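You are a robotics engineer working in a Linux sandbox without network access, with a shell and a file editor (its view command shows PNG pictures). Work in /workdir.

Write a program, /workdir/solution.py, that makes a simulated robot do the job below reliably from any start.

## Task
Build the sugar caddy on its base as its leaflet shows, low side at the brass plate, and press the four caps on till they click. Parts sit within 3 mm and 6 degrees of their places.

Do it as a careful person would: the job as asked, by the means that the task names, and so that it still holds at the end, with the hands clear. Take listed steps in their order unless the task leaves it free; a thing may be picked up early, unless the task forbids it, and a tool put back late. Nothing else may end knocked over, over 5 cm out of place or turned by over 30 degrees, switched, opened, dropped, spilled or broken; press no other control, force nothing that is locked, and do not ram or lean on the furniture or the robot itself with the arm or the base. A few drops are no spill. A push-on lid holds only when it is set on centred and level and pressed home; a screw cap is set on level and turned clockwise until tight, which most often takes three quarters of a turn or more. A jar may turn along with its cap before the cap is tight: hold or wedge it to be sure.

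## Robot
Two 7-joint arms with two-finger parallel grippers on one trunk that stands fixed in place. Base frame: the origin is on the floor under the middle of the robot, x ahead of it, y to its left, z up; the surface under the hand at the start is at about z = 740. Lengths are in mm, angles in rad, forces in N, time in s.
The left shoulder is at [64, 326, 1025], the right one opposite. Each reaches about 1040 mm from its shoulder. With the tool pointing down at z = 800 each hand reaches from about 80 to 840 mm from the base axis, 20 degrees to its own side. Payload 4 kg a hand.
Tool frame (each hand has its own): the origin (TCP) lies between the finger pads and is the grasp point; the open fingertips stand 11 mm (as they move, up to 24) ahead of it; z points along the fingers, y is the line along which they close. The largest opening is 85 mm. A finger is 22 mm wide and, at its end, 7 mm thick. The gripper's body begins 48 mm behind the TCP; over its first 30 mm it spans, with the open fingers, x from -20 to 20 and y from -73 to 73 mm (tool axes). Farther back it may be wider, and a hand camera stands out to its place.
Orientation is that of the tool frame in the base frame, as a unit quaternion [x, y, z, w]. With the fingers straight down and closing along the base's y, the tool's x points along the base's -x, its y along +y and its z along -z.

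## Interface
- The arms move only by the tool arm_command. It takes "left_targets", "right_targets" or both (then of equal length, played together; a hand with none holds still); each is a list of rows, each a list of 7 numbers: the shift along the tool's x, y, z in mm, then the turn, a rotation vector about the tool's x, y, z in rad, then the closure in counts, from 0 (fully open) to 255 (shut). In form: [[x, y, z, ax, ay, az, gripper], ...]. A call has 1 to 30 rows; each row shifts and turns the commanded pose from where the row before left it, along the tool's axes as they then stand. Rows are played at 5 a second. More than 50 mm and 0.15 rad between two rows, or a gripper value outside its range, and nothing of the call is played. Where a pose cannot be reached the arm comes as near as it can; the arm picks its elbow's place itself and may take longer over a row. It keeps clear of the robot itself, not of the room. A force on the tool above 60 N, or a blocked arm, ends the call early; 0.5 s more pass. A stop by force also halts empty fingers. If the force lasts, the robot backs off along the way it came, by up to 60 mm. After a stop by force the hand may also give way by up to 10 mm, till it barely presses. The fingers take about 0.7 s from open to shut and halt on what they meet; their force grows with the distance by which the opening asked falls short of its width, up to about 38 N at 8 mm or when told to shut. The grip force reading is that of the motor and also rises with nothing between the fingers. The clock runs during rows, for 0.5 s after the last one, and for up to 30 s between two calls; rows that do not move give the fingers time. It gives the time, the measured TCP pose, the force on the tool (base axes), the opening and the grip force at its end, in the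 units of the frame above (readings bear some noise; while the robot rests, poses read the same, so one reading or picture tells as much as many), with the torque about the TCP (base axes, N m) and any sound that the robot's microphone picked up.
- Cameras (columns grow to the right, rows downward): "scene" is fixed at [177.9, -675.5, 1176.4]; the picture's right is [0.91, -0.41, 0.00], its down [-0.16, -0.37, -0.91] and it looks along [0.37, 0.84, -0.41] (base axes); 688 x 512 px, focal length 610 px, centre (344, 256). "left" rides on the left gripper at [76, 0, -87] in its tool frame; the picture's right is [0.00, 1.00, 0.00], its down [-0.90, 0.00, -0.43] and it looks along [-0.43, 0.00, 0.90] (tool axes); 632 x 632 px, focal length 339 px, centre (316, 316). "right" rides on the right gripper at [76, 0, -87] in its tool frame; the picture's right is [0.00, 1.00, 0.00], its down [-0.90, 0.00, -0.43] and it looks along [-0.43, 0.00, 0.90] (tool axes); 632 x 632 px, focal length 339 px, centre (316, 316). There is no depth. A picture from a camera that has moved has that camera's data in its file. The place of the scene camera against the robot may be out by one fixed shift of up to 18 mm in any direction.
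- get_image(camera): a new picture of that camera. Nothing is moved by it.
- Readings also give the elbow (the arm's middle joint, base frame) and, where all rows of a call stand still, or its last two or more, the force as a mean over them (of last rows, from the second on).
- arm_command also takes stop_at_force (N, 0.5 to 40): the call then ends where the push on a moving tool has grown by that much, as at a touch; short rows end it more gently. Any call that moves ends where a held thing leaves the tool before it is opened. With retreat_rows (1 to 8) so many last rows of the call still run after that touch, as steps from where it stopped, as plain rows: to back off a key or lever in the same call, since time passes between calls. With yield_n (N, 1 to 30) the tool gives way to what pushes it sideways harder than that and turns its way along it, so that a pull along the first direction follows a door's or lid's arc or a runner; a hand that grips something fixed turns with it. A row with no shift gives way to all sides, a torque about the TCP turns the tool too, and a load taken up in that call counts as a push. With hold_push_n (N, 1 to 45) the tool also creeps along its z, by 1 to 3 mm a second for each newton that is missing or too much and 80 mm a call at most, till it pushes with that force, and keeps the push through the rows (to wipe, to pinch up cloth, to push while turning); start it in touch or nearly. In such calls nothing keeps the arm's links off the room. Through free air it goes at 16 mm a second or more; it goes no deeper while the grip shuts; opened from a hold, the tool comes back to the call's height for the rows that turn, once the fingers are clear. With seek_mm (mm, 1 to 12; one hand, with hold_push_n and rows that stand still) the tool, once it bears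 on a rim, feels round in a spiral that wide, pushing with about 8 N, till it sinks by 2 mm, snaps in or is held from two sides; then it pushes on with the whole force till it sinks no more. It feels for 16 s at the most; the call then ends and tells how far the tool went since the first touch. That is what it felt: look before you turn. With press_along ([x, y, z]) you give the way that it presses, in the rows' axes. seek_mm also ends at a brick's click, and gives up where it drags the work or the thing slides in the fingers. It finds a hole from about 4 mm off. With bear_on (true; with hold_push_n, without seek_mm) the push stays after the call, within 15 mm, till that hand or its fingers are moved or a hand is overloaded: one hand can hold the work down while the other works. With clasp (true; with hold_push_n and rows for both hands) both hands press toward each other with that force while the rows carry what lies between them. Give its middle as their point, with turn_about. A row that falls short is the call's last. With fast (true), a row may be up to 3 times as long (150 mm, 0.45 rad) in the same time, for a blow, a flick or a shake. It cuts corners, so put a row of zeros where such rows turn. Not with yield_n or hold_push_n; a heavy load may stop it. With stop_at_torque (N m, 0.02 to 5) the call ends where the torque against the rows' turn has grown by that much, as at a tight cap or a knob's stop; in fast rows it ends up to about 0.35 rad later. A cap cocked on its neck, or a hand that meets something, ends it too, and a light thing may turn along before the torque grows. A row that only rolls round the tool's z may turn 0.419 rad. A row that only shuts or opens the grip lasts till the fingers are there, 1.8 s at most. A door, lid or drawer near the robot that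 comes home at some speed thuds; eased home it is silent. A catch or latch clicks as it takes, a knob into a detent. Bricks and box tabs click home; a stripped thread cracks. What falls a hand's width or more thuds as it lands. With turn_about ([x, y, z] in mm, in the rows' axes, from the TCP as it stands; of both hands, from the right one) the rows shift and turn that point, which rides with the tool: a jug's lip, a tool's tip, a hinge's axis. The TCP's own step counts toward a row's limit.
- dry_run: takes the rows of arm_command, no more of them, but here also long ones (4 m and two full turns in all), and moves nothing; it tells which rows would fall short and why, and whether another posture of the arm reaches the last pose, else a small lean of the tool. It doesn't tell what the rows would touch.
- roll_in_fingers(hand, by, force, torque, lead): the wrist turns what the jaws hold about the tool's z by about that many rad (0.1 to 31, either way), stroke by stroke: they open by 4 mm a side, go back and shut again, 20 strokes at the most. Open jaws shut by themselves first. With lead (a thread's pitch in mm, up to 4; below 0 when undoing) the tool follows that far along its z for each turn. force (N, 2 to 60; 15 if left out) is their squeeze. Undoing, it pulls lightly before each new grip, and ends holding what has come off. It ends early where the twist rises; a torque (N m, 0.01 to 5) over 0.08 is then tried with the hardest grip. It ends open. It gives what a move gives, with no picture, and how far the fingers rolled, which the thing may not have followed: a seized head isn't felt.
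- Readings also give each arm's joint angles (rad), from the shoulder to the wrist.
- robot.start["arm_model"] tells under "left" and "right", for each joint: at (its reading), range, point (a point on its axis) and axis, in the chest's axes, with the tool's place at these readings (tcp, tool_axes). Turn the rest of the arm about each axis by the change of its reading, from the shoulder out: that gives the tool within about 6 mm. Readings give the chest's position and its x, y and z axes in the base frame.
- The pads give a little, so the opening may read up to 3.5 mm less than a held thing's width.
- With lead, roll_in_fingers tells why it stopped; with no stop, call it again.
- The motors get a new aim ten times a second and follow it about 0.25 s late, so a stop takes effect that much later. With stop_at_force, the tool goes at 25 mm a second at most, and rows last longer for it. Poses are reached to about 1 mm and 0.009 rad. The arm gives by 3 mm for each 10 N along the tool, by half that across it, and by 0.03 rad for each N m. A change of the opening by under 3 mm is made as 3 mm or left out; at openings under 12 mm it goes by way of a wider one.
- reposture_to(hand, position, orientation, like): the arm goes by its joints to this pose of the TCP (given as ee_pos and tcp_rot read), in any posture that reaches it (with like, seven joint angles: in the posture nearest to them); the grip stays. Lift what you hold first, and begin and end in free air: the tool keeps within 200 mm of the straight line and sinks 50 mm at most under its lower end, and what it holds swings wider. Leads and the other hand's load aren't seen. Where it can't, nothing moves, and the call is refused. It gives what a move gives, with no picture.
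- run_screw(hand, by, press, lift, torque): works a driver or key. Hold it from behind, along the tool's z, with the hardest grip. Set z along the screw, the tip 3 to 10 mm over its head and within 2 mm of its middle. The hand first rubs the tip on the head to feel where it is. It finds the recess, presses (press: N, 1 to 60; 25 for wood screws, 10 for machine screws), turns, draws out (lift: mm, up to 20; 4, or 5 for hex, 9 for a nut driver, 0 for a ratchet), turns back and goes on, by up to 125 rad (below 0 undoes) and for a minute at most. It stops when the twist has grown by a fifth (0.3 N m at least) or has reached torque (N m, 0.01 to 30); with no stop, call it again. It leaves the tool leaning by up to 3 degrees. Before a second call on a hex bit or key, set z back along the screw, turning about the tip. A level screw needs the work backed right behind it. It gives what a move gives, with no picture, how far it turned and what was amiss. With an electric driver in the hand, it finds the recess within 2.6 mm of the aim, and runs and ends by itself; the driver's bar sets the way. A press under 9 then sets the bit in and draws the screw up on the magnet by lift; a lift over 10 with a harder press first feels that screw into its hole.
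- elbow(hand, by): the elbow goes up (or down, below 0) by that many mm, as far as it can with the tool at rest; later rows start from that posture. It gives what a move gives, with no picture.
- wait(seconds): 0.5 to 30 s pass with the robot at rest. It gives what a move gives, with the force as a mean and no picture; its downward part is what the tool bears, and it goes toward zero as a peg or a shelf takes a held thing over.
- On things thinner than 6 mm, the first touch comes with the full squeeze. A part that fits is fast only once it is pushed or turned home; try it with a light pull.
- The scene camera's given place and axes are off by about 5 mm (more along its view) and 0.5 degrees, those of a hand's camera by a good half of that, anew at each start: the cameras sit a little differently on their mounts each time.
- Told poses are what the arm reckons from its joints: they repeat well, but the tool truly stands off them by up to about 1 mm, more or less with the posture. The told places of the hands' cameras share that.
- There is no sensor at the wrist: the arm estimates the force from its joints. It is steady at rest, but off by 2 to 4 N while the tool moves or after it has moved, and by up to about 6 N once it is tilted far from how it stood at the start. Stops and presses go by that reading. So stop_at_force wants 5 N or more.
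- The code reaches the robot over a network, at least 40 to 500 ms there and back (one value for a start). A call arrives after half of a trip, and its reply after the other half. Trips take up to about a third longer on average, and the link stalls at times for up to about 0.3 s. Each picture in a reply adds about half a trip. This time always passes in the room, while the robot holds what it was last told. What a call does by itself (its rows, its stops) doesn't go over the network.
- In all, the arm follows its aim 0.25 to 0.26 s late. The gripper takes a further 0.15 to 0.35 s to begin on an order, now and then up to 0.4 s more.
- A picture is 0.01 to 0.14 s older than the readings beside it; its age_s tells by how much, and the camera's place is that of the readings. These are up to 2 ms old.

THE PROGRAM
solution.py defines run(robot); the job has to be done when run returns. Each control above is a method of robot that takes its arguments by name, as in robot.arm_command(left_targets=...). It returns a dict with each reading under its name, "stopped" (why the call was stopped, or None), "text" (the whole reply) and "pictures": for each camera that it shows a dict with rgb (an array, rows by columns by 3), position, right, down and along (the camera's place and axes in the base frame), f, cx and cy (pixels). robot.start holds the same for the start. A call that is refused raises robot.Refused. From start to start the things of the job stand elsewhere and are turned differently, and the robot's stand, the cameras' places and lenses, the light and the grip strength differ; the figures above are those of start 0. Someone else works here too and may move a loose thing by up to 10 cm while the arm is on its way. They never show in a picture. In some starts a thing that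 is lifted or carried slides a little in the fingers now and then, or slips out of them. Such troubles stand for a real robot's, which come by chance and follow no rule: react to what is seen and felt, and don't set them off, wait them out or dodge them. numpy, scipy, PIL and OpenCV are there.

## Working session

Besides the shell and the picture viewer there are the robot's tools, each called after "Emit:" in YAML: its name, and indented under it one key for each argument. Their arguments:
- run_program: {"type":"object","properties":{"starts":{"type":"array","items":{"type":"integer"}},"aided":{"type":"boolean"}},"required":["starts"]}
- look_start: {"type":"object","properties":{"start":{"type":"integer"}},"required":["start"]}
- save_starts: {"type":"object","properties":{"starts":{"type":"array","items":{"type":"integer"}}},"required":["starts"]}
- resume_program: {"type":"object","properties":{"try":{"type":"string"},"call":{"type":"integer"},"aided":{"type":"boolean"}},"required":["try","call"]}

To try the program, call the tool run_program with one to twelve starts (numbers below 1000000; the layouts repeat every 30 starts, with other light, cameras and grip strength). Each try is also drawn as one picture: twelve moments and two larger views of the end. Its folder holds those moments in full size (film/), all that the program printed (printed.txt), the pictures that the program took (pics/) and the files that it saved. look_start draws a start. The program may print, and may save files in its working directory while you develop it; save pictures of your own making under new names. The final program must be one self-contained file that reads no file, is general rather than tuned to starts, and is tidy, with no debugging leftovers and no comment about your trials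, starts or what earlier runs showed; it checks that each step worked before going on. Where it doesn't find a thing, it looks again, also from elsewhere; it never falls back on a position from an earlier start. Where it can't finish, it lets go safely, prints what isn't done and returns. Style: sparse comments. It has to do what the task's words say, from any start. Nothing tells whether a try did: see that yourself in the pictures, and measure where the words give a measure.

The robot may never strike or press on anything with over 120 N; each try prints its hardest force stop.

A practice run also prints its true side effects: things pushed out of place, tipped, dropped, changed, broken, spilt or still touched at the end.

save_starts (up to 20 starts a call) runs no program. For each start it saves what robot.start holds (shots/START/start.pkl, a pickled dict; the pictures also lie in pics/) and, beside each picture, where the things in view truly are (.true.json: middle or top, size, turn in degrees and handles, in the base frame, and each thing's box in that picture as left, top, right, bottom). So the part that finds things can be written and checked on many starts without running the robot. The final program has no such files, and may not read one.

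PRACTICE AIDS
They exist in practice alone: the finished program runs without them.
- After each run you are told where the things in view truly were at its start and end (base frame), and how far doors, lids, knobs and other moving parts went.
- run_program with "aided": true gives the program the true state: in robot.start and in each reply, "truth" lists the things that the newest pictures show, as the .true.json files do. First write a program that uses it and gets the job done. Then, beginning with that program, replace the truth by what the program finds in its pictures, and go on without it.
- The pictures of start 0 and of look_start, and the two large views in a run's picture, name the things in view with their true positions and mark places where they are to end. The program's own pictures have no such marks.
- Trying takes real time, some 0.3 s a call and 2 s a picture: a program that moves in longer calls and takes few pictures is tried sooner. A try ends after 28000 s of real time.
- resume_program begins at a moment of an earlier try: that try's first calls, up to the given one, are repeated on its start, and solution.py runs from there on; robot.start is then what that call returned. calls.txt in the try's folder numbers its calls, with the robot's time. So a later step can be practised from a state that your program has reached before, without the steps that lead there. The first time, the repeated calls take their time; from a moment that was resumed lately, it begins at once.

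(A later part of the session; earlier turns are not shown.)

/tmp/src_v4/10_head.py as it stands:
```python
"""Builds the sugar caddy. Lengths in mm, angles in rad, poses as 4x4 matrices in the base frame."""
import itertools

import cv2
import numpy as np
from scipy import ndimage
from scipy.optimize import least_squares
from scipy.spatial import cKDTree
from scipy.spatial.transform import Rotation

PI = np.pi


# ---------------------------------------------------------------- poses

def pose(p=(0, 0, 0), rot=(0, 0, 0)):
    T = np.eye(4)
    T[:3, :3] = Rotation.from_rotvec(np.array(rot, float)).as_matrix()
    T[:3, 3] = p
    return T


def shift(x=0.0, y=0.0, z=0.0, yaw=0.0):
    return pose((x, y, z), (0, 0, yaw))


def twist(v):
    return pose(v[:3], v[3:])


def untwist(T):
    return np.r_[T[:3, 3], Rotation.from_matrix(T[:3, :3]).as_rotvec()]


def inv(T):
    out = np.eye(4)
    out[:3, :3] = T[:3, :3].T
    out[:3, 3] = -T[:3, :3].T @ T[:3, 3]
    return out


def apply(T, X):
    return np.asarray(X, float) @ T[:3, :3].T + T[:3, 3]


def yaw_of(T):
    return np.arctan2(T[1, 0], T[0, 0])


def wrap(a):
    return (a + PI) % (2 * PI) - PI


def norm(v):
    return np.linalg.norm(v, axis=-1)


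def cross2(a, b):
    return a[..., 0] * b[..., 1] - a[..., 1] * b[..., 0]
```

```bash
cd /workdir; ls; wc -l src/*; cat src/80_job.py
```

```text
__pycache__
pics
runs
shots
solution.py
src
start0
tools
view
    61 src/10_head.py
   124 src/20_shapes.py
   100 src/30_kit.py
   183 src/40_view.py
   197 src/50_hand.py
   177 src/60_find.py
   193 src/65_fallen.py
   221 src/70_plan.py
   770 src/80_job.py
     8 src/90_main.py
    53 src/dev_extra.py
  2087 total

# ---------------------------------------------------------------- the job

SURVEY = ((420, 480), (480, 240), (400, 0))
ROUGH = (3.5, 3.5, 1.2, 0.002, 0.002, 0.012)
CLOSE = (0.8, 0.8, 0.6, 0.001, 0.001, 0.002)


def levelled(T, z):
    return shift(T[0, 3], T[1, 3], z, yaw_of(T))


class Job:
    def __init__(self, robot):
        self.robot = robot
        self.hands = [Hand(robot, "left"), Hand(robot, "right")]
        self.base = Body("base", SHAPES["base"], np.eye(4))
        self.built, self.loose, self.racks, self.parked = [], [], [], []
        self.rack_x = 400.0
        self.plan, self.failed, self.setbacks = None, [], 0
        self.missed, self.lost_at = [], np.array([400.0, 0.0])
        self.worker = self.hands[0]
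        self.found = self.looked_over = False

    @property
    def caddy(self):
        return [self.base] + self.built

    @property
    def scene(self):
        return self.caddy + self.racks + self.loose + [hand.load for hand in self.hands if hand.load]

    @property
    def posts(self):
        return [body for body in self.built if "post" in body.name]

    @property
    def nearest_hands(self):
        return sorted(self.hands, key=lambda hand: hand in self.parked)

    # ------------------------------------------------------------ moving

    def routes(self, hand, T):
        """Ways to T that go up, across over everything on the table, and down."""
        X = hand_points(hand.opening)[::4]
        if hand.load:
            X = np.vstack([X, apply(hand.hold, hand.load.shape.corners)])
        z = CLEAR_Z - min((X @ P[2, :3]).min() for P in [hand.T] + between(hand.T, T, step=999))
        A, B = at_height(hand.T, max(z, hand.T[2, 3])), at_height(T, max(z, T[2, 3]))
        least = min(0, *(room_behind(apply(P, X), self.rack_x) for P in (hand.T, A, B, T))) - 3
        for turn in hand.turns(T):
            for x in (None, 420, 350):
                across = between(A, B, turn)
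                if x:
                    C, D = (shift(x=min(0, x - P[0, 3])) @ P for P in (A, B))
                    across = between(A, C) + between(C, D, turn) + between(D, B)
                if all(room_behind(apply(P, X), self.rack_x) > least for P in across):
                    yield between(hand.T, A) + across + between(B, T)

    def travel(self, hand, T):
        """Takes the hand to T, with the other one out of the way; False if it cannot get there."""
        for other in self.hands:
            if other is not hand:
                self.park(other)
        return self.drive(hand, T)

    def drive(self, hand, T):
        for path in self.routes(hand, T):
            if hand.reaches(path):
                self.parked = [other for other in self.parked if other is not hand]
                self.check(hand, hand.play(path))
                return norm(hand.T[:3, 3] - T[:3, 3]) < 8
        return False

    def check(self, hand, reply):
        if hand.load and not hand.feels(hand.width):
            raise Setback(f"the {hand.load.name} slipped out of the fingers")
        if reply["stopped"]:
            raise Setback(f"the {hand.side} hand was {reply['stopped']}")

    def park(self, hand):
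        T = tool_pose((330, 540 * hand.sign, 1060), PI + 0.6 * hand.sign)
        if hand not in self.parked:
            if hand.joints[1] < -0.3 or not self.drive(hand, T):
                hand.line(at_height(hand.T, max(hand.T[2, 3], 1060)))
                hand.read(self.robot.reposture_to(
                    hand=hand.side, position=T[:3, 3].tolist(), like=[-0.6 * hand.sign, 0.2, 0, 1.6, 0, 1.3, 0],
                    orientation=Rotation.from_matrix(T[:3, :3]).as_quat().tolist()))
            self.parked.append(hand)

    def look_from(self, hand, poses):
        """A picture from the first of the poses that the hand can reach, or None."""
        for T in poses:
            if room_behind(apply(T, hand_points(hand.opening)), self.rack_x) > -10 and self.travel(hand, T):
                return hand.look()
        return None

    # ------------------------------------------------------------ finding the kit

    def survey(self, attempt):
        """Pictures of the whole table; later attempts take them from other places."""
        views = []
        for hand in self.nearest_hands:
            if not hand.load:
                hand.grip(85)
            for x, y in SURVEY:
                p = (x + 50 * np.sin(2.1 * attempt), (y + 60 * np.sin(4.4 * attempt)) * hand.sign, 1150)
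                views.append(self.look_from(hand, [camera_over(p, -hand.sign * PI / 2, t) for t in (0, 0.2)]))
        return [view for view in views if view]

    def scan(self, p, height, spread):
        """Four pictures of the place p from the corners of a square, all taken with the same bearing."""
        for hand in sorted(self.hands, key=lambda hand: (bool(hand.load), -hand.sign * (p[1] - self.base.T[1, 3]))):
            if not hand.load:
                hand.grip(85)
            for heading, tilt in itertools.product((-hand.sign * PI / 2, PI, 0), (0, 0.25)):
                frame = shift(p[0], p[1], TABLE + height, heading)
                poses = [camera_over(apply(frame, (x - (0.12 - tilt) * height, y, 0)), heading, tilt)
                         for x, y in box(-spread, spread, -spread, spread)]
                room = min(room_behind(apply(T, hand_points(85)), self.rack_x) for T in poses)
                if max(map(hand.strain, poses)) < 1.5 and room > -10 and (first := self.look_from(hand, poses[:1])):
                    views = [first]
                    for T in poses[1:]:
                        self.check(hand, hand.line(T, step=30))
                        views.append(hand.look())
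                    return views
        return []

    def calibrate(self, hand, views):
        """Works out how the hand's camera sits on its mount, from pictures of the base taken all round."""
        x, y = self.base.T[:2, 3]
        views = [view for view in views if view.hand is hand]
        for heading, z in ((-hand.sign * PI / 2, 1010), (PI, 1060), (hand.sign * PI / 2, 1030)):
            p = np.array([x - 50 * np.cos(heading), y - 50 * np.sin(heading), z])
            views.append(self.look_from(hand, [camera_over(p - (back, 0, 0), heading, 0.15) for back in (0, 60, 120)]))
        sightings = []
        for view in filter(None, views):
            base = Body("base", SHAPES["base"], self.base.T)
            fit_edges([view], [base], [], base.T, (5, 5, 4, 0.008, 0.008, 0.015))
            fit = fit_edges([view], [base], [], base.T, (5, 5, 5, 0.02, 0.02, 0.02), search=False)
            note("sight", fit.count, fit.support)  # DEV
            if fit.count > 200 and fit.support > 0.6:
                spread = np.linalg.inv(fit.info / 2 + 1e-4 * np.eye(6)) + np.diag([0.4] * 3 + [0.001] * 3) ** 2
                sightings.append((view.told, inv(view.T) @ base.T, np.linalg.inv(np.linalg.cholesky(spread))))

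        def misfit(v):
            T = levelled(self.base.T, TABLE + BASE_THICK) @ shift(*v[6:])
            return np.concatenate([W @ untwist(inv(T) @ told @ twist(v[:6]) @ seen) for told, seen, W in sightings]
                                  + [v / (3, 3, 3, 0.006, 0.006, 0.006, 50, 50, 0.5, 1)])

        best = least_squares(misfit, np.zeros(10), loss="soft_l1", x_scale=[1, 1, 1] + [0.003] * 3 + [1, 1, 1, 0.003])
        note("lens", hand.side, len(sightings), best.x, best.cost)  # DEV
        if len(sightings) < 4 or best.cost > 6 * len(sightings):
            raise Setback(f"the {hand.side} camera's pictures of the base do not agree")
        hand.lens = twist(best.x[:6])
        self.base.T = levelled(self.base.T, TABLE + BASE_THICK) @ shift(*best.x[6:8], 0, best.x[9])

    def find_kit(self, attempt):
        views = self.survey(attempt)
        self.loose, self.racks = [], []
        if find_base(views, self.caddy, [], np.radians(np.arange(-180, 0, 3))) < 0.4:
            raise Setback("the base was not found")
        self.rack_x = max(self.rack_x, self.base.T[0, 3] - 20)
        for hand in self.nearest_hands:
            self.calibrate(hand, views)
        for view in views:
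            view.T = view.told @ view.hand.lens
        for names in RACKS:
            bodies, support = find_rack(views, names, self.scene)
            note("rack", support, bodies[0].T[:3, 3])  # DEV
            if support < 0.55:
                raise Setback("a rack was not found")
            self.racks.append(bodies[0])
            self.loose += bodies[1:]
        self.rack_x = max(rack.T[0, 3] for rack in self.racks)
        self.find_small_parts(views)
        if self.missing():
            raise Setback("not found: " + ", ".join(self.missing()))
        self.find_plate()

    def find_again(self, attempt):
        """Looks for everything that is loose, after something has moved."""
        views = self.survey(attempt)
        before, others = self.base.T, self.racks + [body for body in self.loose if width_of(body.name) == THICK]
        support = best_fit(nearest(views, before[:3, 3]), self.caddy, others, [before], ROUGH)
        note("base again", support)  # DEV
        if support < 0.6:
            support = find_base(views, self.caddy, others, yaw_of(before) + np.radians(np.arange(-75, 76, 3)))
            note("base moved", support, untwist(inv(before) @ self.base.T))  # DEV
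        if support < 0.5:
            move_bodies(self.caddy, before @ inv(self.base.T))
            raise Setback("the base was not found")
        for body in [body for body in self.loose if width_of(body.name) > THICK]:
            near, probe = nearest(views, body.T[:3, 3]), Body(body.name, body.shape, body.T)
            if near and fit_freely(near, probe, [b for b in self.scene if b is not body], 0.7).support < 0.65:
                note("gone", body.name, body.T[:3, 3])  # DEV
                self.loose.remove(body)
        self.find_small_parts(views)
        self.search()

    def missing(self):
        names = [name for name, places, _ in STEPS for _ in places]
        for body in self.scene:
            if body.name in names:
                names.remove(body.name)
        return names

    def find_small_parts(self, views):
        """Finds the posts and caps that stand on the table."""
        for find, kind in ((find_posts, "post"), (find_caps, "cap")):
            wanted = sum(kind in name for name in self.missing())
            for support, body in find(views, self.scene, wanted) if wanted else ():
                note("found", body.name, support, body.T[:3, 3], np.degrees(yaw_of(body.T)))  # DEV
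                free = gaps(apply(body.T, [(0, 0, 10)]), self.scene, 10)[0] > 8
                if body.name in self.missing() and support > 0.6 and free:
                    body.T = levelled(body.T, TABLE)
                    self.loose.append(body)

    def search(self):
        """Goes over the table for fallen parts, till none is missing that the present step needs."""
        tiles = itertools.product((max(self.rack_x - 230, 330), self.rack_x - 40), range(-480, 641, 160))
        tiles = [self.lost_at] + sorted(tiles, key=lambda p: norm((p - self.lost_at) * (1.5, 1)))
        while due := [name for name, _, _ in self.open_steps()[:1] if name in self.missing()]:
            if not tiles:
                raise Setback(f"a {due[0]} was not found")
            views = self.scan(tiles.pop(0), 300, 28)
            cloud = edge_cloud(views, self.scene, self.rack_x)
            note("tile", len(views), len(cloud))  # DEV
            for name in sorted(self.missing(), key=lambda name: -np.prod(SHAPES[name].high)) if views else ():
                poses = guess_fallen(views, cloud[gaps(cloud, self.loose, 4) > 3], name, self.scene)
                if poses:
                    self.examine(name, poses)

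    def examine(self, name, poses):
        """Looks closely at what may be a fallen part, and takes note of how it lies."""
        p = middle_of(Body(name, SHAPES[name], poses[0]))[:3, 3]
        views = self.scan(p, 270, 65) or self.scan(p, 300, 28)
        support, body = settle_fallen(views, name, poses, self.scene) if views else (0, None)
        note("fallen", name, support, body and middle_of(body)[:3, 3], body and np.degrees(np.arccos(body.T[2, 2])))  # DEV
        if support < 0.72 or gaps(middle_of(body)[None, :3, 3], self.scene, 3)[0] < 2:
            return
        body.T = shift(z=max(0, TABLE - lowest(body))) @ body.T
        corners, floor = apply(body.T, body.shape.corners), RACK_FLOOR if width_of(name) == THICK else TABLE
        for place in (T @ twin for kind, places, _ in self.open_steps()[:1] if kind == name
                      for T in places for twin in twins(name)):
            if norm(apply(self.base.T @ place, body.shape.corners) - corners).max() < 3.5:
                body.T, body.place = self.base.T @ place, place
                return self.built.append(body)
        body.fallen = norm(apply(levelled(body.T, floor), body.shape.corners) - corners).max() > 4
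        if not body.fallen:
            body.T = levelled(body.T, floor)
        self.loose.append(body)

    def find_plate(self):
        """Looks at the long face nearer the robot, and turns the base's frame so that the plate is at its -y."""
        if self.base.T[0, 1] < 0:
            self.base.T = self.base.T @ shift(yaw=PI)
        for hand, along in itertools.product(self.nearest_hands, (0, 70, -70)):
            view = self.look_from(hand, [camera_over(apply(self.base.T, (along, -out, 265)), heading, 0.15)
                                         for out in (215, 185) for heading in (-hand.sign * PI / 2, hand.sign * PI / 2)])
            if view:
                self.see_caddy(view, ROUGH)
                contrast = plate_contrast(view, self.base.T, self.loose)
                note("plate", contrast)  # DEV
                if contrast is not None and not 0.03 < contrast < 0.08:
                    self.base.T = self.base.T @ shift(yaw=PI * (contrast < 0.05))
                    return
        raise Setback("the brass plate was not seen")

    # ------------------------------------------------------------ close looks

    def see_caddy(self, view, sigma):
        if sigma is ROUGH:
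            move_bodies(self.caddy, levelled(self.base.T, TABLE + BASE_THICK) @ inv(self.base.T))
        before = self.base.T
        fit = fit_edges([view], self.caddy, self.scene, before, sigma)
        note("caddy", fit.support, fit.count, fit.move)  # DEV
        if fit.support < 0.6:
            move_bodies(self.caddy, before @ inv(self.base.T))
            raise Setback("the base is not where it was")

    def overview(self, hand):
< truncated lines 305-504 >
...r.line(shift(z=0.7 * holder.force[2] + 5) @ holder.T, step=10)
        holder.play(between(holder.T, near, step=12) + between(near, far, step=25))
        self.check(puller, puller.line(shift(z=45) @ puller.T, step=10))
        if not puller.load:
            raise Setback("the cap did not come off")

    # ------------------------------------------------------------ the steps

    def plans(self, parts, places, base):
        """The ways to bring a part to a place, with those that have failed before put last."""
        ways = plans(self.hands, parts, places, base, self.scene, self.rack_x)
        for plan, other in itertools.product(ways, self.failed):
            plan.cost += 4 * plan.resembles(other)
        return sorted(ways, key=lambda plan: plan.cost)

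    def open_steps(self):
        """The leaflet's steps that still have free places."""
        taken = [(body.name, body.place[:3, 3]) for body in self.built]
        steps = [(name, [T for T in places if not any(name == kind and norm(T[:3, 3] - p) < 1 for kind, p in taken)],
                  entry) for name, places, entry in STEPS]
        return [step for step in steps if step[1]]

    def choose(self, name, places):
        """The easiest way to the hardest place, so that it gets the first choice of parts."""
        parts = [body for body in self.loose if body.name == name and not body.fallen]
        if name == "cap":
            parts, places = caps_next(parts, places)
        if not parts:
            raise Setback(f"no {name} is at hand")
        ways = self.plans(parts, places, self.base.T)
        return max((next(plan for plan in ways if norm(plan.place[:3, 3] - place[:3, 3]) < 1) for place in places),
                   key=lambda plan: plan.cost)

    def relay(self, plan):
        """Moves a post or cap to a free spot if it is easier to fit from there; tells whether it did."""
        part, others = plan.part, [body for body in self.scene if body is not plan.part]
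        legs = []
        for spot in free_spots(others, self.rack_x):
            for T in (shift(*spot, TABLE, k * PI / 4) for k in range(1 if part.name == "cap" else 8)):
                onward = plans(self.hands, [Body(part.name, part.shape, T)], [plan.place], self.base.T, others,
                               self.rack_x)[0]
                first = self.plans([part], [T], np.eye(4))[0]
                legs.append((first.cost + onward.cost, first))
        cost, first = min(legs, key=lambda leg: leg[0], default=(np.inf, None))
        note("relay", plan.cost, cost)  # DEV
        if cost + 3 > plan.cost:
            return False
        self.plan = first
        self.pick(first)
        self.set_down(first.hand, first.place)
        return True

    def build(self, name, places, entry):
        """Fits one part."""
        if not any(hand.load for hand in self.hands):
            self.plan = self.choose(name, places)
            if self.plan.cost > 6 and width_of(name) > THICK and self.relay(self.plan):
                self.plan = self.choose(name, places)
            note("=====", name, self.plan.hand.side, self.plan.cost, self.plan.part.T[:3, 3], self.plan.place[:3, 3], tilt_of(self.plan.grasp))  # DEV
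            self.pick(self.plan)
        plan, hand, part = self.plan, self.plan.hand, self.plan.part
        hand.heard = ""
        if not self.travel(hand, at_height(self.aim(plan), CLEAR_Z + 10) @ inv(hand.hold)):
            raise Setback(f"the place of the {name} is out of reach")
        self.see_load(hand, self.overview(hand), 0.3, 4)
        self.insert(plan, entry)
        part.T, part.place, part.checked = self.aim(plan), plan.place, False
        self.built.append(part)
        self.plan, self.worker = None, hand
        self.release(hand)

    def misfit(self, view, part, rise=0.0):
        """How the part, raised by so much, agrees with the picture."""
        probe = Body(part.name, part.shape, shift(z=rise) @ part.T)
        fit = fit_edges([view], [probe], [body for body in self.scene if body is not part], probe.T,
                        (0.8, 0.8, 2, 0.01, 0.01, 0.01))
        note("placed", part.name, rise, fit.support, fit.count, fit.move)  # DEV
        return fit

    def finish_cap(self, hand, cap):
        """Clicks the cap home. One that will not stay down on a short post is taken off, for a tall post."""
        if not cap.clicked:
            high = self.press(hand, cap, 52)
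            cap.clicked = hand.hears("snap", "click")
            if high < -6:
                self.built.remove(cap)
                raise Setback("a cap is missing from its post")
            view = hand.look()
        else:
            view = self.overview(hand)
        rise = top_of("tall post") - top_of("short post")
        if cap.place[1, 3] < 0 and self.misfit(view, cap, rise).support > max(0.6, self.misfit(view, cap).support):
            cap.clicked = cap.for_tall_post = True
            seat, cap.T = cap.T, shift(z=rise) @ cap.T
            try:
                self.pull_off(cap)
            finally:
                cap.T = seat
        elif cap.clicked or self.setbacks > 1:
            cap.checked = True
        else:
            raise Setback("a cap did not click")

    def inspect(self, hand, parts):
        """Checks that the parts sit in their places, by eye and, in doubt, by pressing on them."""
        view = self.overview(hand)
        for part in parts:
            fit = self.misfit(view, part)
            if fit.count > 40 and (fit.support < 0.6 or fit.move[2] > 2):
                high = self.press(hand, part, 14)
                note("felt", high)  # DEV
                if abs(high) > 3.5:
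                    self.built.remove(part)
                    raise Setback(f"the {part.name} does not sit in its place")
            part.checked = True

    # ------------------------------------------------------------ fallen parts

    def ways_on(self, part, hand, grasp, width):
        """Ways to get a gripped part upright: cost, pose, and the plan of the hand that takes it over, if any."""
        scene, taker, ways = [body for body in self.scene if body is not part], self.hands[hand is self.hands[0]], []
        if width_of(part.name) > THICK:
            plans = [Plan(3 + cost, taker, part, G, None) for G, cost in grasps(part.name) if abs(tilt_of(G)) < 0.1]
            spots = free_spots(scene, self.rack_x)
            ways = [(cost, T, None) for cost, T in stands(hand, grasp, width, spots, scene, self.rack_x)]
        elif part.fallen:
            plans = [plan for plan in self.plans([part], self.open_steps()[0][1], self.base.T) if plan.hand is taker][:12]
        else:
            rack = self.racks[part.name in RACKS[1]]
            slots = [rack.T @ shift(y=k * RACK_PITCH, yaw=yaw) for k in range(4) for yaw in (0, PI)]
            ways = [(hand.strain(T @ grasp) + pose_cost(T @ grasp, hand_points(18), scene, self.rack_x), T, None)
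                    for T in slots if gaps(apply(T, [(0, 0, 20)]), self.loose, 20)[0] > 15]
        for plan in plans if part.fallen else ():
            ways += [(plan.cost + cost, M, plan) for cost, M in meetings(hand, grasp, width, taker, plan.grasp, part.name)]
        return sorted(ways, key=lambda way: way[0] + self.misses(way[1] @ grasp))

    def misses(self, T):
        """What it costs that the hand has been to about this pose in vain."""
        return 3 * sum(abs(untwist(inv(T) @ other) / np.repeat((15, 0.4), 3)).max() < 1 for other in self.missed)

    def catch(self, part):
        """Grips a fallen part in the way from which it is easiest to go on, and lifts it."""
        self.loose.remove(part)
        self.lost_at, ranked = middle_of(part)[:2, 3], []
        for cost, hand, grasp, width in catches(self.hands, part, self.scene, self.rack_x)[:120]:
            if len(ranked) > 2 and cost + 1 > sorted(way[0] for way in ranked)[1]:
                break
            ranked += [(cost + way[0] + self.misses(part.T @ grasp), hand, grasp, width)
                       for way in self.ways_on(part, hand, grasp, width)[:1]]
        for cost, hand, grasp, width in sorted(ranked, key=lambda way: way[0])[:10]:
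            hand.grip(catch_width(width))
            if self.travel(hand, part.T @ grasp @ shift(z=-45)):
                break
        else:
            raise Setback(f"the fallen {part.name} cannot be gripped")
        note("===== catch", part.name, hand.side, cost, width, grasp[:3, 3], np.degrees(np.arccos(-(part.T @ grasp)[2, 2])))  # DEV
        self.missed.append(part.T @ grasp)
        fit = fit_edges([hand.look()], [part], self.scene, shift(*middle_of(part)[:3, 3]), (1.5, 1.5, 0.3, 0.002, 0.002, 0.02))
        note("see", fit.support, fit.count, fit.move)  # DEV
        if fit.support < 0.5:
            raise Setback(f"the fallen {part.name} is not where it was")
        T = part.T @ grasp
        hand.line(T @ shift(z=-35), step=4)
        hand.line(T, step=4, stop_at_force=9)
        if norm((hand.T - T)[:3, 3]) > 4:
            raise Setback(f"the fingers do not get round the fallen {part.name}")
        hand.grip(0)
        note("gripped", part.name, hand.opening, hand.force, untwist(inv(T) @ hand.T))  # DEV
        if not hand.feels(width):
            raise Setback(f"the fallen {part.name} is not between the fingers")
        hand.take(part, inv(hand.T) @ part.T, width)
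        self.check(hand, hand.line(shift(z=40) @ hand.T, step=6, stop_at_force=20))

    def hand_over(self, giver, T, plan):
        """Holds the part out at T, for the other hand to take it from above."""
        part, taker = giver.load, plan.hand
        taker.grip(open_width(part.name))
        above = T @ shift(z=70) @ plan.grasp
        if not (self.travel(giver, T @ inv(giver.hold)) and self.drive(taker, shift(0, 110 * taker.sign, 30) @ above)):
            raise Setback("the hands cannot meet")
        views = []
        for rise in (70, 42):
            self.check(taker, taker.line(part.T @ shift(z=rise) @ plan.grasp, step=10, stop_at_force=12))
            views.append(taker.look())
            fit = fit_edges(views, [part], self.scene, giver.T, (2.5, 1, 3, 0.02, 0.04, 0.02))
            giver.hold = inv(giver.T) @ part.T
            note("offered", fit.support, fit.count, fit.move)  # DEV
        if fit.support < 0.45:
            raise Setback(f"the {part.name} is not seen in the other hand")
        taker.line(part.T @ shift(z=34) @ plan.grasp, step=4)
        self.check(taker, taker.line(part.T @ plan.grasp, step=4, stop_at_force=10))
        taker.grip(0)
        note("taken", taker.opening, taker.force, untwist(inv(part.T @ plan.grasp) @ taker.T))  # DEV
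        if not taker.feels(width_of(part.name)):
            taker.grip(open_width(part.name))
            taker.line(above, step=10)
            raise Setback(f"the {part.name} was not handed over")
        giver.load, part.fallen = None, False
        taker.take(part, inv(plan.grasp), width_of(part.name))
        giver.grip(catch_width(giver.width))
        giver.line(giver.T @ shift(z=-90), step=12)
        self.check(taker, taker.play([taker.T]))
        self.see_load(taker, taker.look(), 1.5, 1.5, 0.02)
        taker.first_hold = taker.hold
        self.plan = None if plan.place is None else plan

    def put_aside(self, hand):
        """Stands the held part somewhere free or, if it was picked up askew, lets the other hand take it."""
        ways = self.ways_on(hand.load, hand, inv(hand.hold), hand.width)
        if not ways:
            raise Setback(f"the {hand.load.name} cannot be put down")
        cost, T, plan = ways[0]
        note("aside", cost, T[:3, 3], plan is not None)  # DEV
        self.missed.append(T @ inv(hand.hold))
        if plan:
            self.hand_over(hand, T, plan)
        else:
            self.set_down(hand, T)

    def in_the_way(self, part):
        """Whether a fallen part is needed now, or is a small one that lies on the base."""
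        on_base = (abs(apply(inv(self.base.T), middle_of(part)[:3, 3])[:2]) < (155, 115)).all()
        return part.name == self.open_steps()[0][0] or on_base and width_of(part.name) > THICK

    # ------------------------------------------------------------ keeping at it

    def advance(self):
        """Does the next thing that is to be done; False if there is none."""
        unchecked = [part for part in self.built if not part.checked]
        caps = [part for part in unchecked if part.name == "cap"]
        holding = [hand for hand in self.hands if hand.load]
        fallen = [part for part in self.loose if part.fallen and self.in_the_way(part)]
        if holding and not self.plan:
            self.put_aside(holding[0])
        elif fallen and not holding:
            self.catch(fallen[0])
        elif caps:
            self.finish_cap(self.worker, caps[0])
        elif unchecked:
            self.inspect(self.worker, unchecked)
        elif self.open_steps():
            self.build(*self.open_steps()[0])
        elif not self.looked_over:
            self.inspect(self.worker, [part for part in self.built if part.name != "cap"])
            self.looked_over = True
        else:
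            return False
        return True

    def back_off(self):
        """After a setback: lifts the hands clear, and gives up a plan that has failed twice."""
        for hand in sorted(self.hands, key=lambda hand: bool(hand.load)):
            if hand.load and not hand.feels(hand.width):
                hand.load, self.lost_at = None, hand.T[:2, 3]
            if not hand.load and hand not in self.parked:
                hand.grip(min(hand.opening + 10, 85))
                if hand.T[2, 2] > -0.85:
                    hand.line(hand.T @ shift(z=-45), step=10)
            if hand.T[2, 3] < CLEAR_Z + 100:
                hand.line(at_height(hand.T, CLEAR_Z + 100), step=10)
            if self.setbacks > 1:
                self.park(hand)
        if self.plan:
            self.failed.append(self.plan)
            if not self.plan.hand.load or self.failed.count(self.plan) > 1:
                self.plan = None

    def work(self):
        """Goes on till all is done, with a fresh look at the table after each setback."""
        shaken, best = False, -1
        while self.setbacks < 6:
            try:
                if shaken:
                    self.back_off()
                if not self.found:
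                    self.find_kit(self.setbacks)
                elif shaken:
                    self.find_again(self.setbacks)
                shaken, self.found = False, True
                if not self.advance():
                    return True
                done = sum(part.checked for part in self.built)
                if done > best:
                    self.setbacks, best = 0, done
            except (Setback, self.robot.Refused) as setback:
                print("Setback:", setback)
                note("SETBACK", setback)  # DEV
                shaken, self.setbacks = True, self.setbacks + 1
        return False
```

```bash
cd /workdir; cat src/10_head.py src/50_hand.py src/90_main.py src/dev_extra.py; cat tools/droptest.sh /tmp/drop.py
```

```text
"""Builds the sugar caddy. Lengths in mm, angles in rad, poses as 4x4 matrices in the base frame."""
import functools
import itertools

import cv2
import numpy as np
from scipy import ndimage
from scipy.optimize import least_squares
from scipy.spatial import cKDTree
from scipy.spatial.transform import Rotation

PI = np.pi


# ---------------------------------------------------------------- poses

def pose(p=(0, 0, 0), rot=(0, 0, 0)):
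    T = np.eye(4)
    T[:3, :3] = Rotation.from_rotvec(np.array(rot, float)).as_matrix()
    T[:3, 3] = p
    return T


def shift(x=0.0, y=0.0, z=0.0, yaw=0.0):
    return pose((x, y, z), (0, 0, yaw))


def twist(v):
    return pose(v[:3], v[3:])


def untwist(T):
    return np.r_[T[:3, 3], Rotation.from_matrix(T[:3, :3]).as_rotvec()]


def inv(T):
    out = np.eye(4)
    out[:3, :3] = T[:3, :3].T
    out[:3, 3] = -T[:3, :3].T @ T[:3, 3]
    return out


def apply(T, X):
    return np.asarray(X, float) @ T[:3, :3].T + T[:3, 3]


def yaw_of(T):
    return np.arctan2(T[1, 0], T[0, 0])


def wrap(a):
    return (a + PI) % (2 * PI) - PI


def norm(v):
    return np.linalg.norm(v, axis=-1)


def cross2(a, b):
    return a[..., 0] * b[..., 1] - a[..., 1] * b[..., 0]


# ---------------------------------------------------------------- the hands

DOWN = pose(rot=(0, PI, 0))
MOUNT = pose((76.2, 0, -86.7), (0, -np.arcsin(0.43), 0)) @ shift(yaw=PI / 2)
WRIST, UPPER_ARM, FOREARM = 309.0, 421.0, 314.0


class Setback(Exception):
    """A step that did not work out."""


def tool_pose(p, heading, tilt=0.0):
    """Fingers down, the camera looking along the heading; tilt raises the camera's side."""
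    return shift(*p, heading) @ pose(rot=(0, tilt, 0)) @ DOWN


def heading_of(T):
    return np.arctan2(-T[0, 1], T[1, 1])


def tilt_of(T):
    return -np.arcsin((shift(yaw=-heading_of(T)) @ T)[0, 2])


def camera_over(p, heading, tilt):
    """The tool pose that puts the camera at p."""
    T = tool_pose((0, 0, 0), heading, tilt)
    return shift(*(np.array(p) - apply(T, MOUNT[:3, 3]))) @ T


def tip_reach(opening):
    """How far the fingertips stand ahead of the TCP."""
    return np.interp(opening, (0, 18, 30, 42, 55, 70, 85), (24, 23.8, 23.0, 21.7, 19.5, 16, 11))


def tips_on(p, heading, tilt):
    """The pose of shut fingers that bear on the point p."""
    return tool_pose(p, heading, tilt) @ shift(x=np.clip(70 * tilt, -9.5, 9.5), z=-tip_reach(0))


def gripper_blocks(opening):
    """Convex blocks, as corner points in the tool frame, that cover the fingers and the palm."""
    y, z = opening / 2, tip_reach(opening)
    knuckle = np.interp(opening, (0, 18, 50, 85), (-64, -70, -81, -93))
    outer = np.interp(opening, (0, 18, 50, 85), (63, 67, 73, 73))
    sides = [(11, [(y, z), (y + 7, z), (y + 13, z - 7), (y + 14, z - 40), (y, z - 40)]),
             (14, [(y + 14, z - 40), (y + 33, z - 45), (outer, knuckle), (outer - 20, knuckle - 8), (y, z - 50)]),
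             (19.5, [(y + 1, z - 38), (y + 13, z - 38), (26, -85), (2, -85)])]
    blocks = [np.array([(x, s * a, b) for x in (-half, half) for a, b in ring])
              for half, ring in sides for s in (-1, 1)]
    return blocks + [np.array(list(itertools.product((-20, 20), (-24, 24), (-48, -90))), float)]


def between(A, B, turn=None, step=45.0, swing=0.14):
    """Poses from A (left out) to B, turning about the vertical by `turn` or else the short way."""
    if turn is None:
        turn = wrap(heading_of(B) - heading_of(A))
    rest = untwist(inv(shift(yaw=turn) @ A) @ B)[3:]
    travel = B[:3, 3] - A[:3, 3]
    n = int(max(1, np.ceil(norm(travel) / step), np.ceil((abs(turn) + norm(rest)) / swing)))
    out = []
    for k in np.arange(1, n + 1) / n:
        T = shift(yaw=turn * k) @ A @ pose(rot=rest * k)
        T[:3, 3] = A[:3, 3] + travel * k
        out.append(T)
    return out


def at_height(T, z):
    return shift(z=z - T[2, 3]) @ T


class Hand:
    def __init__(self, robot, side):
        self.robot, self.side = robot, side
        self.sign = 1 if side == "left" else -1
        chest = np.array(robot.start["chest position"])
        self.shoulder = chest + robot.start["arm_model"][side]["point"][1]
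        self.lens = np.eye(4)
        self.closure = 0
        self.load, self.width, self.hold, self.first_hold = None, 0.0, np.eye(4), np.eye(4)
        self.bias = np.zeros(3)
        self.heard = ""
        self.read(robot.start)

    def read(self, reply):
        turn = Rotation.from_quat(reply[self.side + "_tcp_rot"]).as_rotvec()
        self.T = pose(reply[self.side + "_ee_pos"] + self.bias, turn)
        self.opening = reply[self.side + "_opening"]
        self.force = np.array(reply[self.side + "_force"])
        self.joints = reply[self.side + "_joint angles"]
        self.elbow = np.array(reply[self.side + "_elbow"])
        self.heard += str(reply.get("heard") or "")
        if self.load:
            self.load.T = self.T @ self.hold
        return reply

    def rows(self, path, start):
        steps = [untwist(inv(A) @ B) for A, B in zip([start] + path[:-1], path)]
        return [[*map(float, step), self.closure] for step in steps]

    def play(self, path, **options):
        """Plays a list of tool poses, taken as steps from the present reading."""
        rows = self.rows(path, self.T)
        for i in range(0, len(rows), 30):
            reply = self.read(self.robot.arm_command(**{self.side + "_targets": rows[i:i + 30]}, **options))
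            if reply["stopped"]:
                break
        return reply

    def line(self, T, step=45.0, **options):
        return self.play(between(self.T, T, step=step), **options)

    def trim(self, point, move):
        """A small shift and turn about a point, in base axes.

        The arm skips steps under 1 mm or 0.009 rad, so it swings out and back along the axes concerned."""
        T = pose(point + move[:3], move[3:]) @ shift(*-point) @ self.T
        step = np.sign(move) * (2.4, 2.4, 0, 0, 0, 0.02)
        self.play([pose(T[:3, 3] - k * step[:3], -k * step[3:]) @ shift(*-T[:3, 3]) @ T for k in (2, 1, 0)])

    def grip(self, opening):
        """Drives the fingers to an opening; 0 shuts them with the full force."""
        self.closure = int(round(np.clip(255 - 3 * opening, 0, 255)))
        return self.play([self.T] * 2)

    def hears(self, *words):
        return any(word in self.heard for word in words)

    def feels(self, width):
        return -4 < self.opening - width < 1 + 0.06 * width

    def take(self, part, hold, width):
        self.load, self.width, self.hold, self.first_hold = part, width, hold, hold
        part.T = self.T @ hold

    def posture(self, T):
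        """With the elbow up: the wrist's distance, its bend and roll, and the forearm's bearing."""
        to_wrist = apply(T, (0, 0, -WRIST)) - self.shoulder
        d = norm(to_wrist)
        ahead = to_wrist / d
        up = np.array([0, 0, 1]) - ahead[2] * ahead
        a = np.arccos(np.clip((d * d + UPPER_ARM ** 2 - FOREARM ** 2) / (2 * d * UPPER_ARM), -1, 1))
        forearm = to_wrist - UPPER_ARM * (np.cos(a) * ahead + np.sin(a) * up / norm(up))
        f = forearm @ T[:3, :3] / norm(forearm)
        return d, np.arccos(f[2]), -self.sign * np.arctan2(f[1], f[0]), np.arctan2(to_wrist[1], to_wrist[0])

    def strain(self, T):
        """0 for an easy pose, about 1 for a doubtful one, 10 and more out of reach."""
        d, bend, roll, _ = self.posture(T)
        return (max(0, (d - 660) / 50) ** 2 + 10 * (d > 728) + max(0, (330 - d) / 50) ** 2
                + max(0, (bend - 1.75) / 0.2) ** 2 + max(0, (abs(roll) - 2.4) / 0.6) ** 2)

    def turns_to(self, T, start, roll, bearing):
        """The turns about the vertical that lead to T, the one that suits the wrist first."""
        _, _, new_roll, new_bearing = self.posture(T)
        wanted = -self.sign * (new_roll - roll) + wrap(new_bearing - bearing)
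        short = wrap(heading_of(T) - heading_of(start))
        return sorted((short, short - np.copysign(2 * PI, short)), key=lambda turn: abs(turn - wanted))

    def turns(self, T):
        forearm = apply(self.T, (0, 0, -WRIST)) - self.elbow
        return self.turns_to(T, self.T, self.joints[6], np.arctan2(forearm[1], forearm[0]))

    def reaches(self, path):
        """Asks the robot whether it could follow the path from where it is."""
        path = path[::-1][::len(path) // 30 + 1][::-1]
        try:
            return "every row is in reach" in self.robot.dry_run(
                **{self.side + "_targets": self.rows(path, self.T)})["text"]
        except self.robot.Refused:
            return False

    def look(self):
        picture = self.robot.get_image(camera=self.side)["pictures"][self.side]
        view = self.view(picture)
        self.bias += view.tool[:3, 3] - self.T[:3, 3]
        self.T = view.tool
        if self.load:
            self.load.T = self.T @ self.hold
        return view

    def view(self, picture):
        axes = np.array([picture["right"], picture["down"], picture["along"]]).T
        told = pose(picture["position"], Rotation.from_matrix(axes).as_rotvec())
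        view = View(picture, told @ self.lens)
        view.told, view.tool, view.hand = told, told @ inv(MOUNT), self
        mask = np.zeros(view.blocked.shape, np.uint8)
        for block in gripper_blocks(self.opening):
            block = block.copy()
            block[:, 2] = np.maximum(block[:, 2], -85)
            uv = view.project(apply(view.tool, block))
            cv2.fillConvexPoly(mask, cv2.convexHull(uv.round().astype(np.int32)), 1)
        view.blocked = cv2.dilate(mask, np.ones((7, 7), np.uint8)) > 0
        return view



def run(robot):
    job = Job(robot)
    if not job.work():
        print("Not done:", ", ".join(f"{len(places)} x {name}" for name, places, _ in job.open_steps()))
    for hand in job.hands:
        job.park(hand)


# ---- dev hooks
import pickle, traceback, time
_LOG, _V, _TRUTH = [], [], [None]
_NAMES = {'caddy base': 'base', 'low front board': 'front board', 'tall back board': 'back board', 'sloped end board': 'end board', 'brass post cap': 'cap'}
def _fmt(a):
    if isinstance(a, (np.ndarray, list)) and len(a) and not isinstance(a[0], str):
        a = np.array(a, float)
        if len(a) >= 6: return "[" + " ".join("%.2f" % v for v in a[:3]) + " | " + " ".join("%.1f" % (1000 * v) for v in a[3:6]) + "".join(" %.2f" % v for v in a[6:]) + "]"
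        return "[" + " ".join("%.2f" % v for v in a) + "]"
    return "%.2f" % a if isinstance(a, (float, np.floating)) else str(a)
_CALLS = [0]
def note(*a):
    with open("log.txt", "a") as f: f.write("p%d c%d " % (len(_V) - 1, _CALLS[0]) + " ".join(_fmt(v) for v in a) + "\n")
_look, _fit, _run = Hand.look, fit_edges, run
def _look2(self):
    v = _look(self); v.n = len(_V); _V.append(dict(told=v.told, tool=v.tool, f=v.f, centre=v.centre, side=self.side, opening=self.opening, read=self.T.copy(), lens=self.lens.copy(), truth=_TRUTH[0], load=self.load and (self.load.name, self.load.T.copy())))
    cv2.imwrite("v%03d.png" % v.n, v.rgb[:, :, ::-1])
    if self.load and _TRUTH[0]:
        s = self.load.shape; c = apply(self.load.T, (s.low + s.high) / 2)
        ts = [t for t in _TRUTH[0] if _NAMES.get(t["name"], t["name"]) == self.load.name]
        if ts:
            t = min(ts, key=lambda t: norm(t["centre"] - c))
            if norm(t["centre"] - c) < 60: note("true-believed", (t["centre"] - c) @ v.tool[:3, :3], "tilt", t["tilt"], "believed %.1f" % np.degrees(np.arccos(min(1, self.load.T[2, 2]))))
    return v
Hand.look = _look2
def fit_edges(views, bodies, scene, pivot, sigma, search=True):
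    before = [b.T.copy() for b in bodies]
    r = _fit(views, bodies, scene, pivot, sigma, search)
    if len(views) == 1:
        _LOG.append(dict(n=views[0].n, T=views[0].T.copy(), before=before, bodies=[(b.name, b.T.copy()) for b in bodies], scene=[(b.name, b.T.copy()) for b in scene if b not in bodies], pivot=pivot.copy(), sigma=sigma, search=search, support=r.support, count=r.count, move=r.move))
    return r
class _Proxy:
    def __init__(self, robot): self._r, self.start, self.Refused = robot, robot.start, robot.Refused
    def __getattr__(self, name):
        def call(**k):
            _CALLS[0] += 1
            r = getattr(self._r, name)(**k)
            if name == "get_image": _TRUTH[0] = r.get("truth")
            if name == "dry_run" and "every row is in reach" not in r["text"]: note("dry", r["text"][:160].replace("\n", " "))
            if name != "dry_run" and (r.get("heard") or r.get("stopped")): note("EVENT", r.get("t"), r.get("heard"), str(r.get("stopped"))[:110], r.get("left_opening"), r.get("right_opening"), r.get("left_ee_pos"), r.get("right_ee_pos"))
            return r
        return call
def run(robot):
    t0 = time.process_time()
    try:
        _run(_Proxy(robot))
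    except Exception:
        print(traceback.format_exc()[-900:])
    finally:
        note("cpu", time.process_time() - t0)
        pickle.dump((_V, _LOG), open("fits.pkl", "wb"))
#!/bin/bash
# usage: droptest.sh WANT STOP
cd /workdir; tools/build.sh; echo "_SEED=int(time.time()*1000)%100000; _WANT=$1" >> solution.py; cat /tmp/drop.py >> solution.py
cat >> solution.py <<EOT
def _adv(self, _a=Job.advance):
    if sum(b.checked for b in self.built) >= $2: return False
    return _a(self)
Job.advance = _adv
EOT

# ---- practice only: lets go of the load at a random point of a carry
_RNG = np.random.default_rng(_SEED)
_DROPS = {}
_play = Hand.play
def _play2(self, path, **options):
    name = self.load and self.load.name
    if name and not options and len(path) > 5 and not self.load.fallen and _DROPS.get(name, 0) < _WANT.get(name, 0):
        ks = [k for k in range(2, len(path) - 2) if norm((path[k + 1] - path[k])[:2, 3]) > 10]
        if ks and _RNG.random() < 0.7:
            _DROPS[name] = _DROPS.get(name, 0) + 1
            k = int(_RNG.choice(ks)); rows = self.rows(path[:k + 4], self.T)
            for row in rows[k:]: row[6] = max(0, 255 - 3 * int(self.width + 14))
            for i in range(0, len(rows), 30): self.read(self.robot.arm_command(**{self.side + "_targets": rows[i:i + 30]}))
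            note("FORCED DROP", name, self.T[:3, 3])
            return self.grip(0)
    return _play(self, path, **options)
Hand.play = _play2
```

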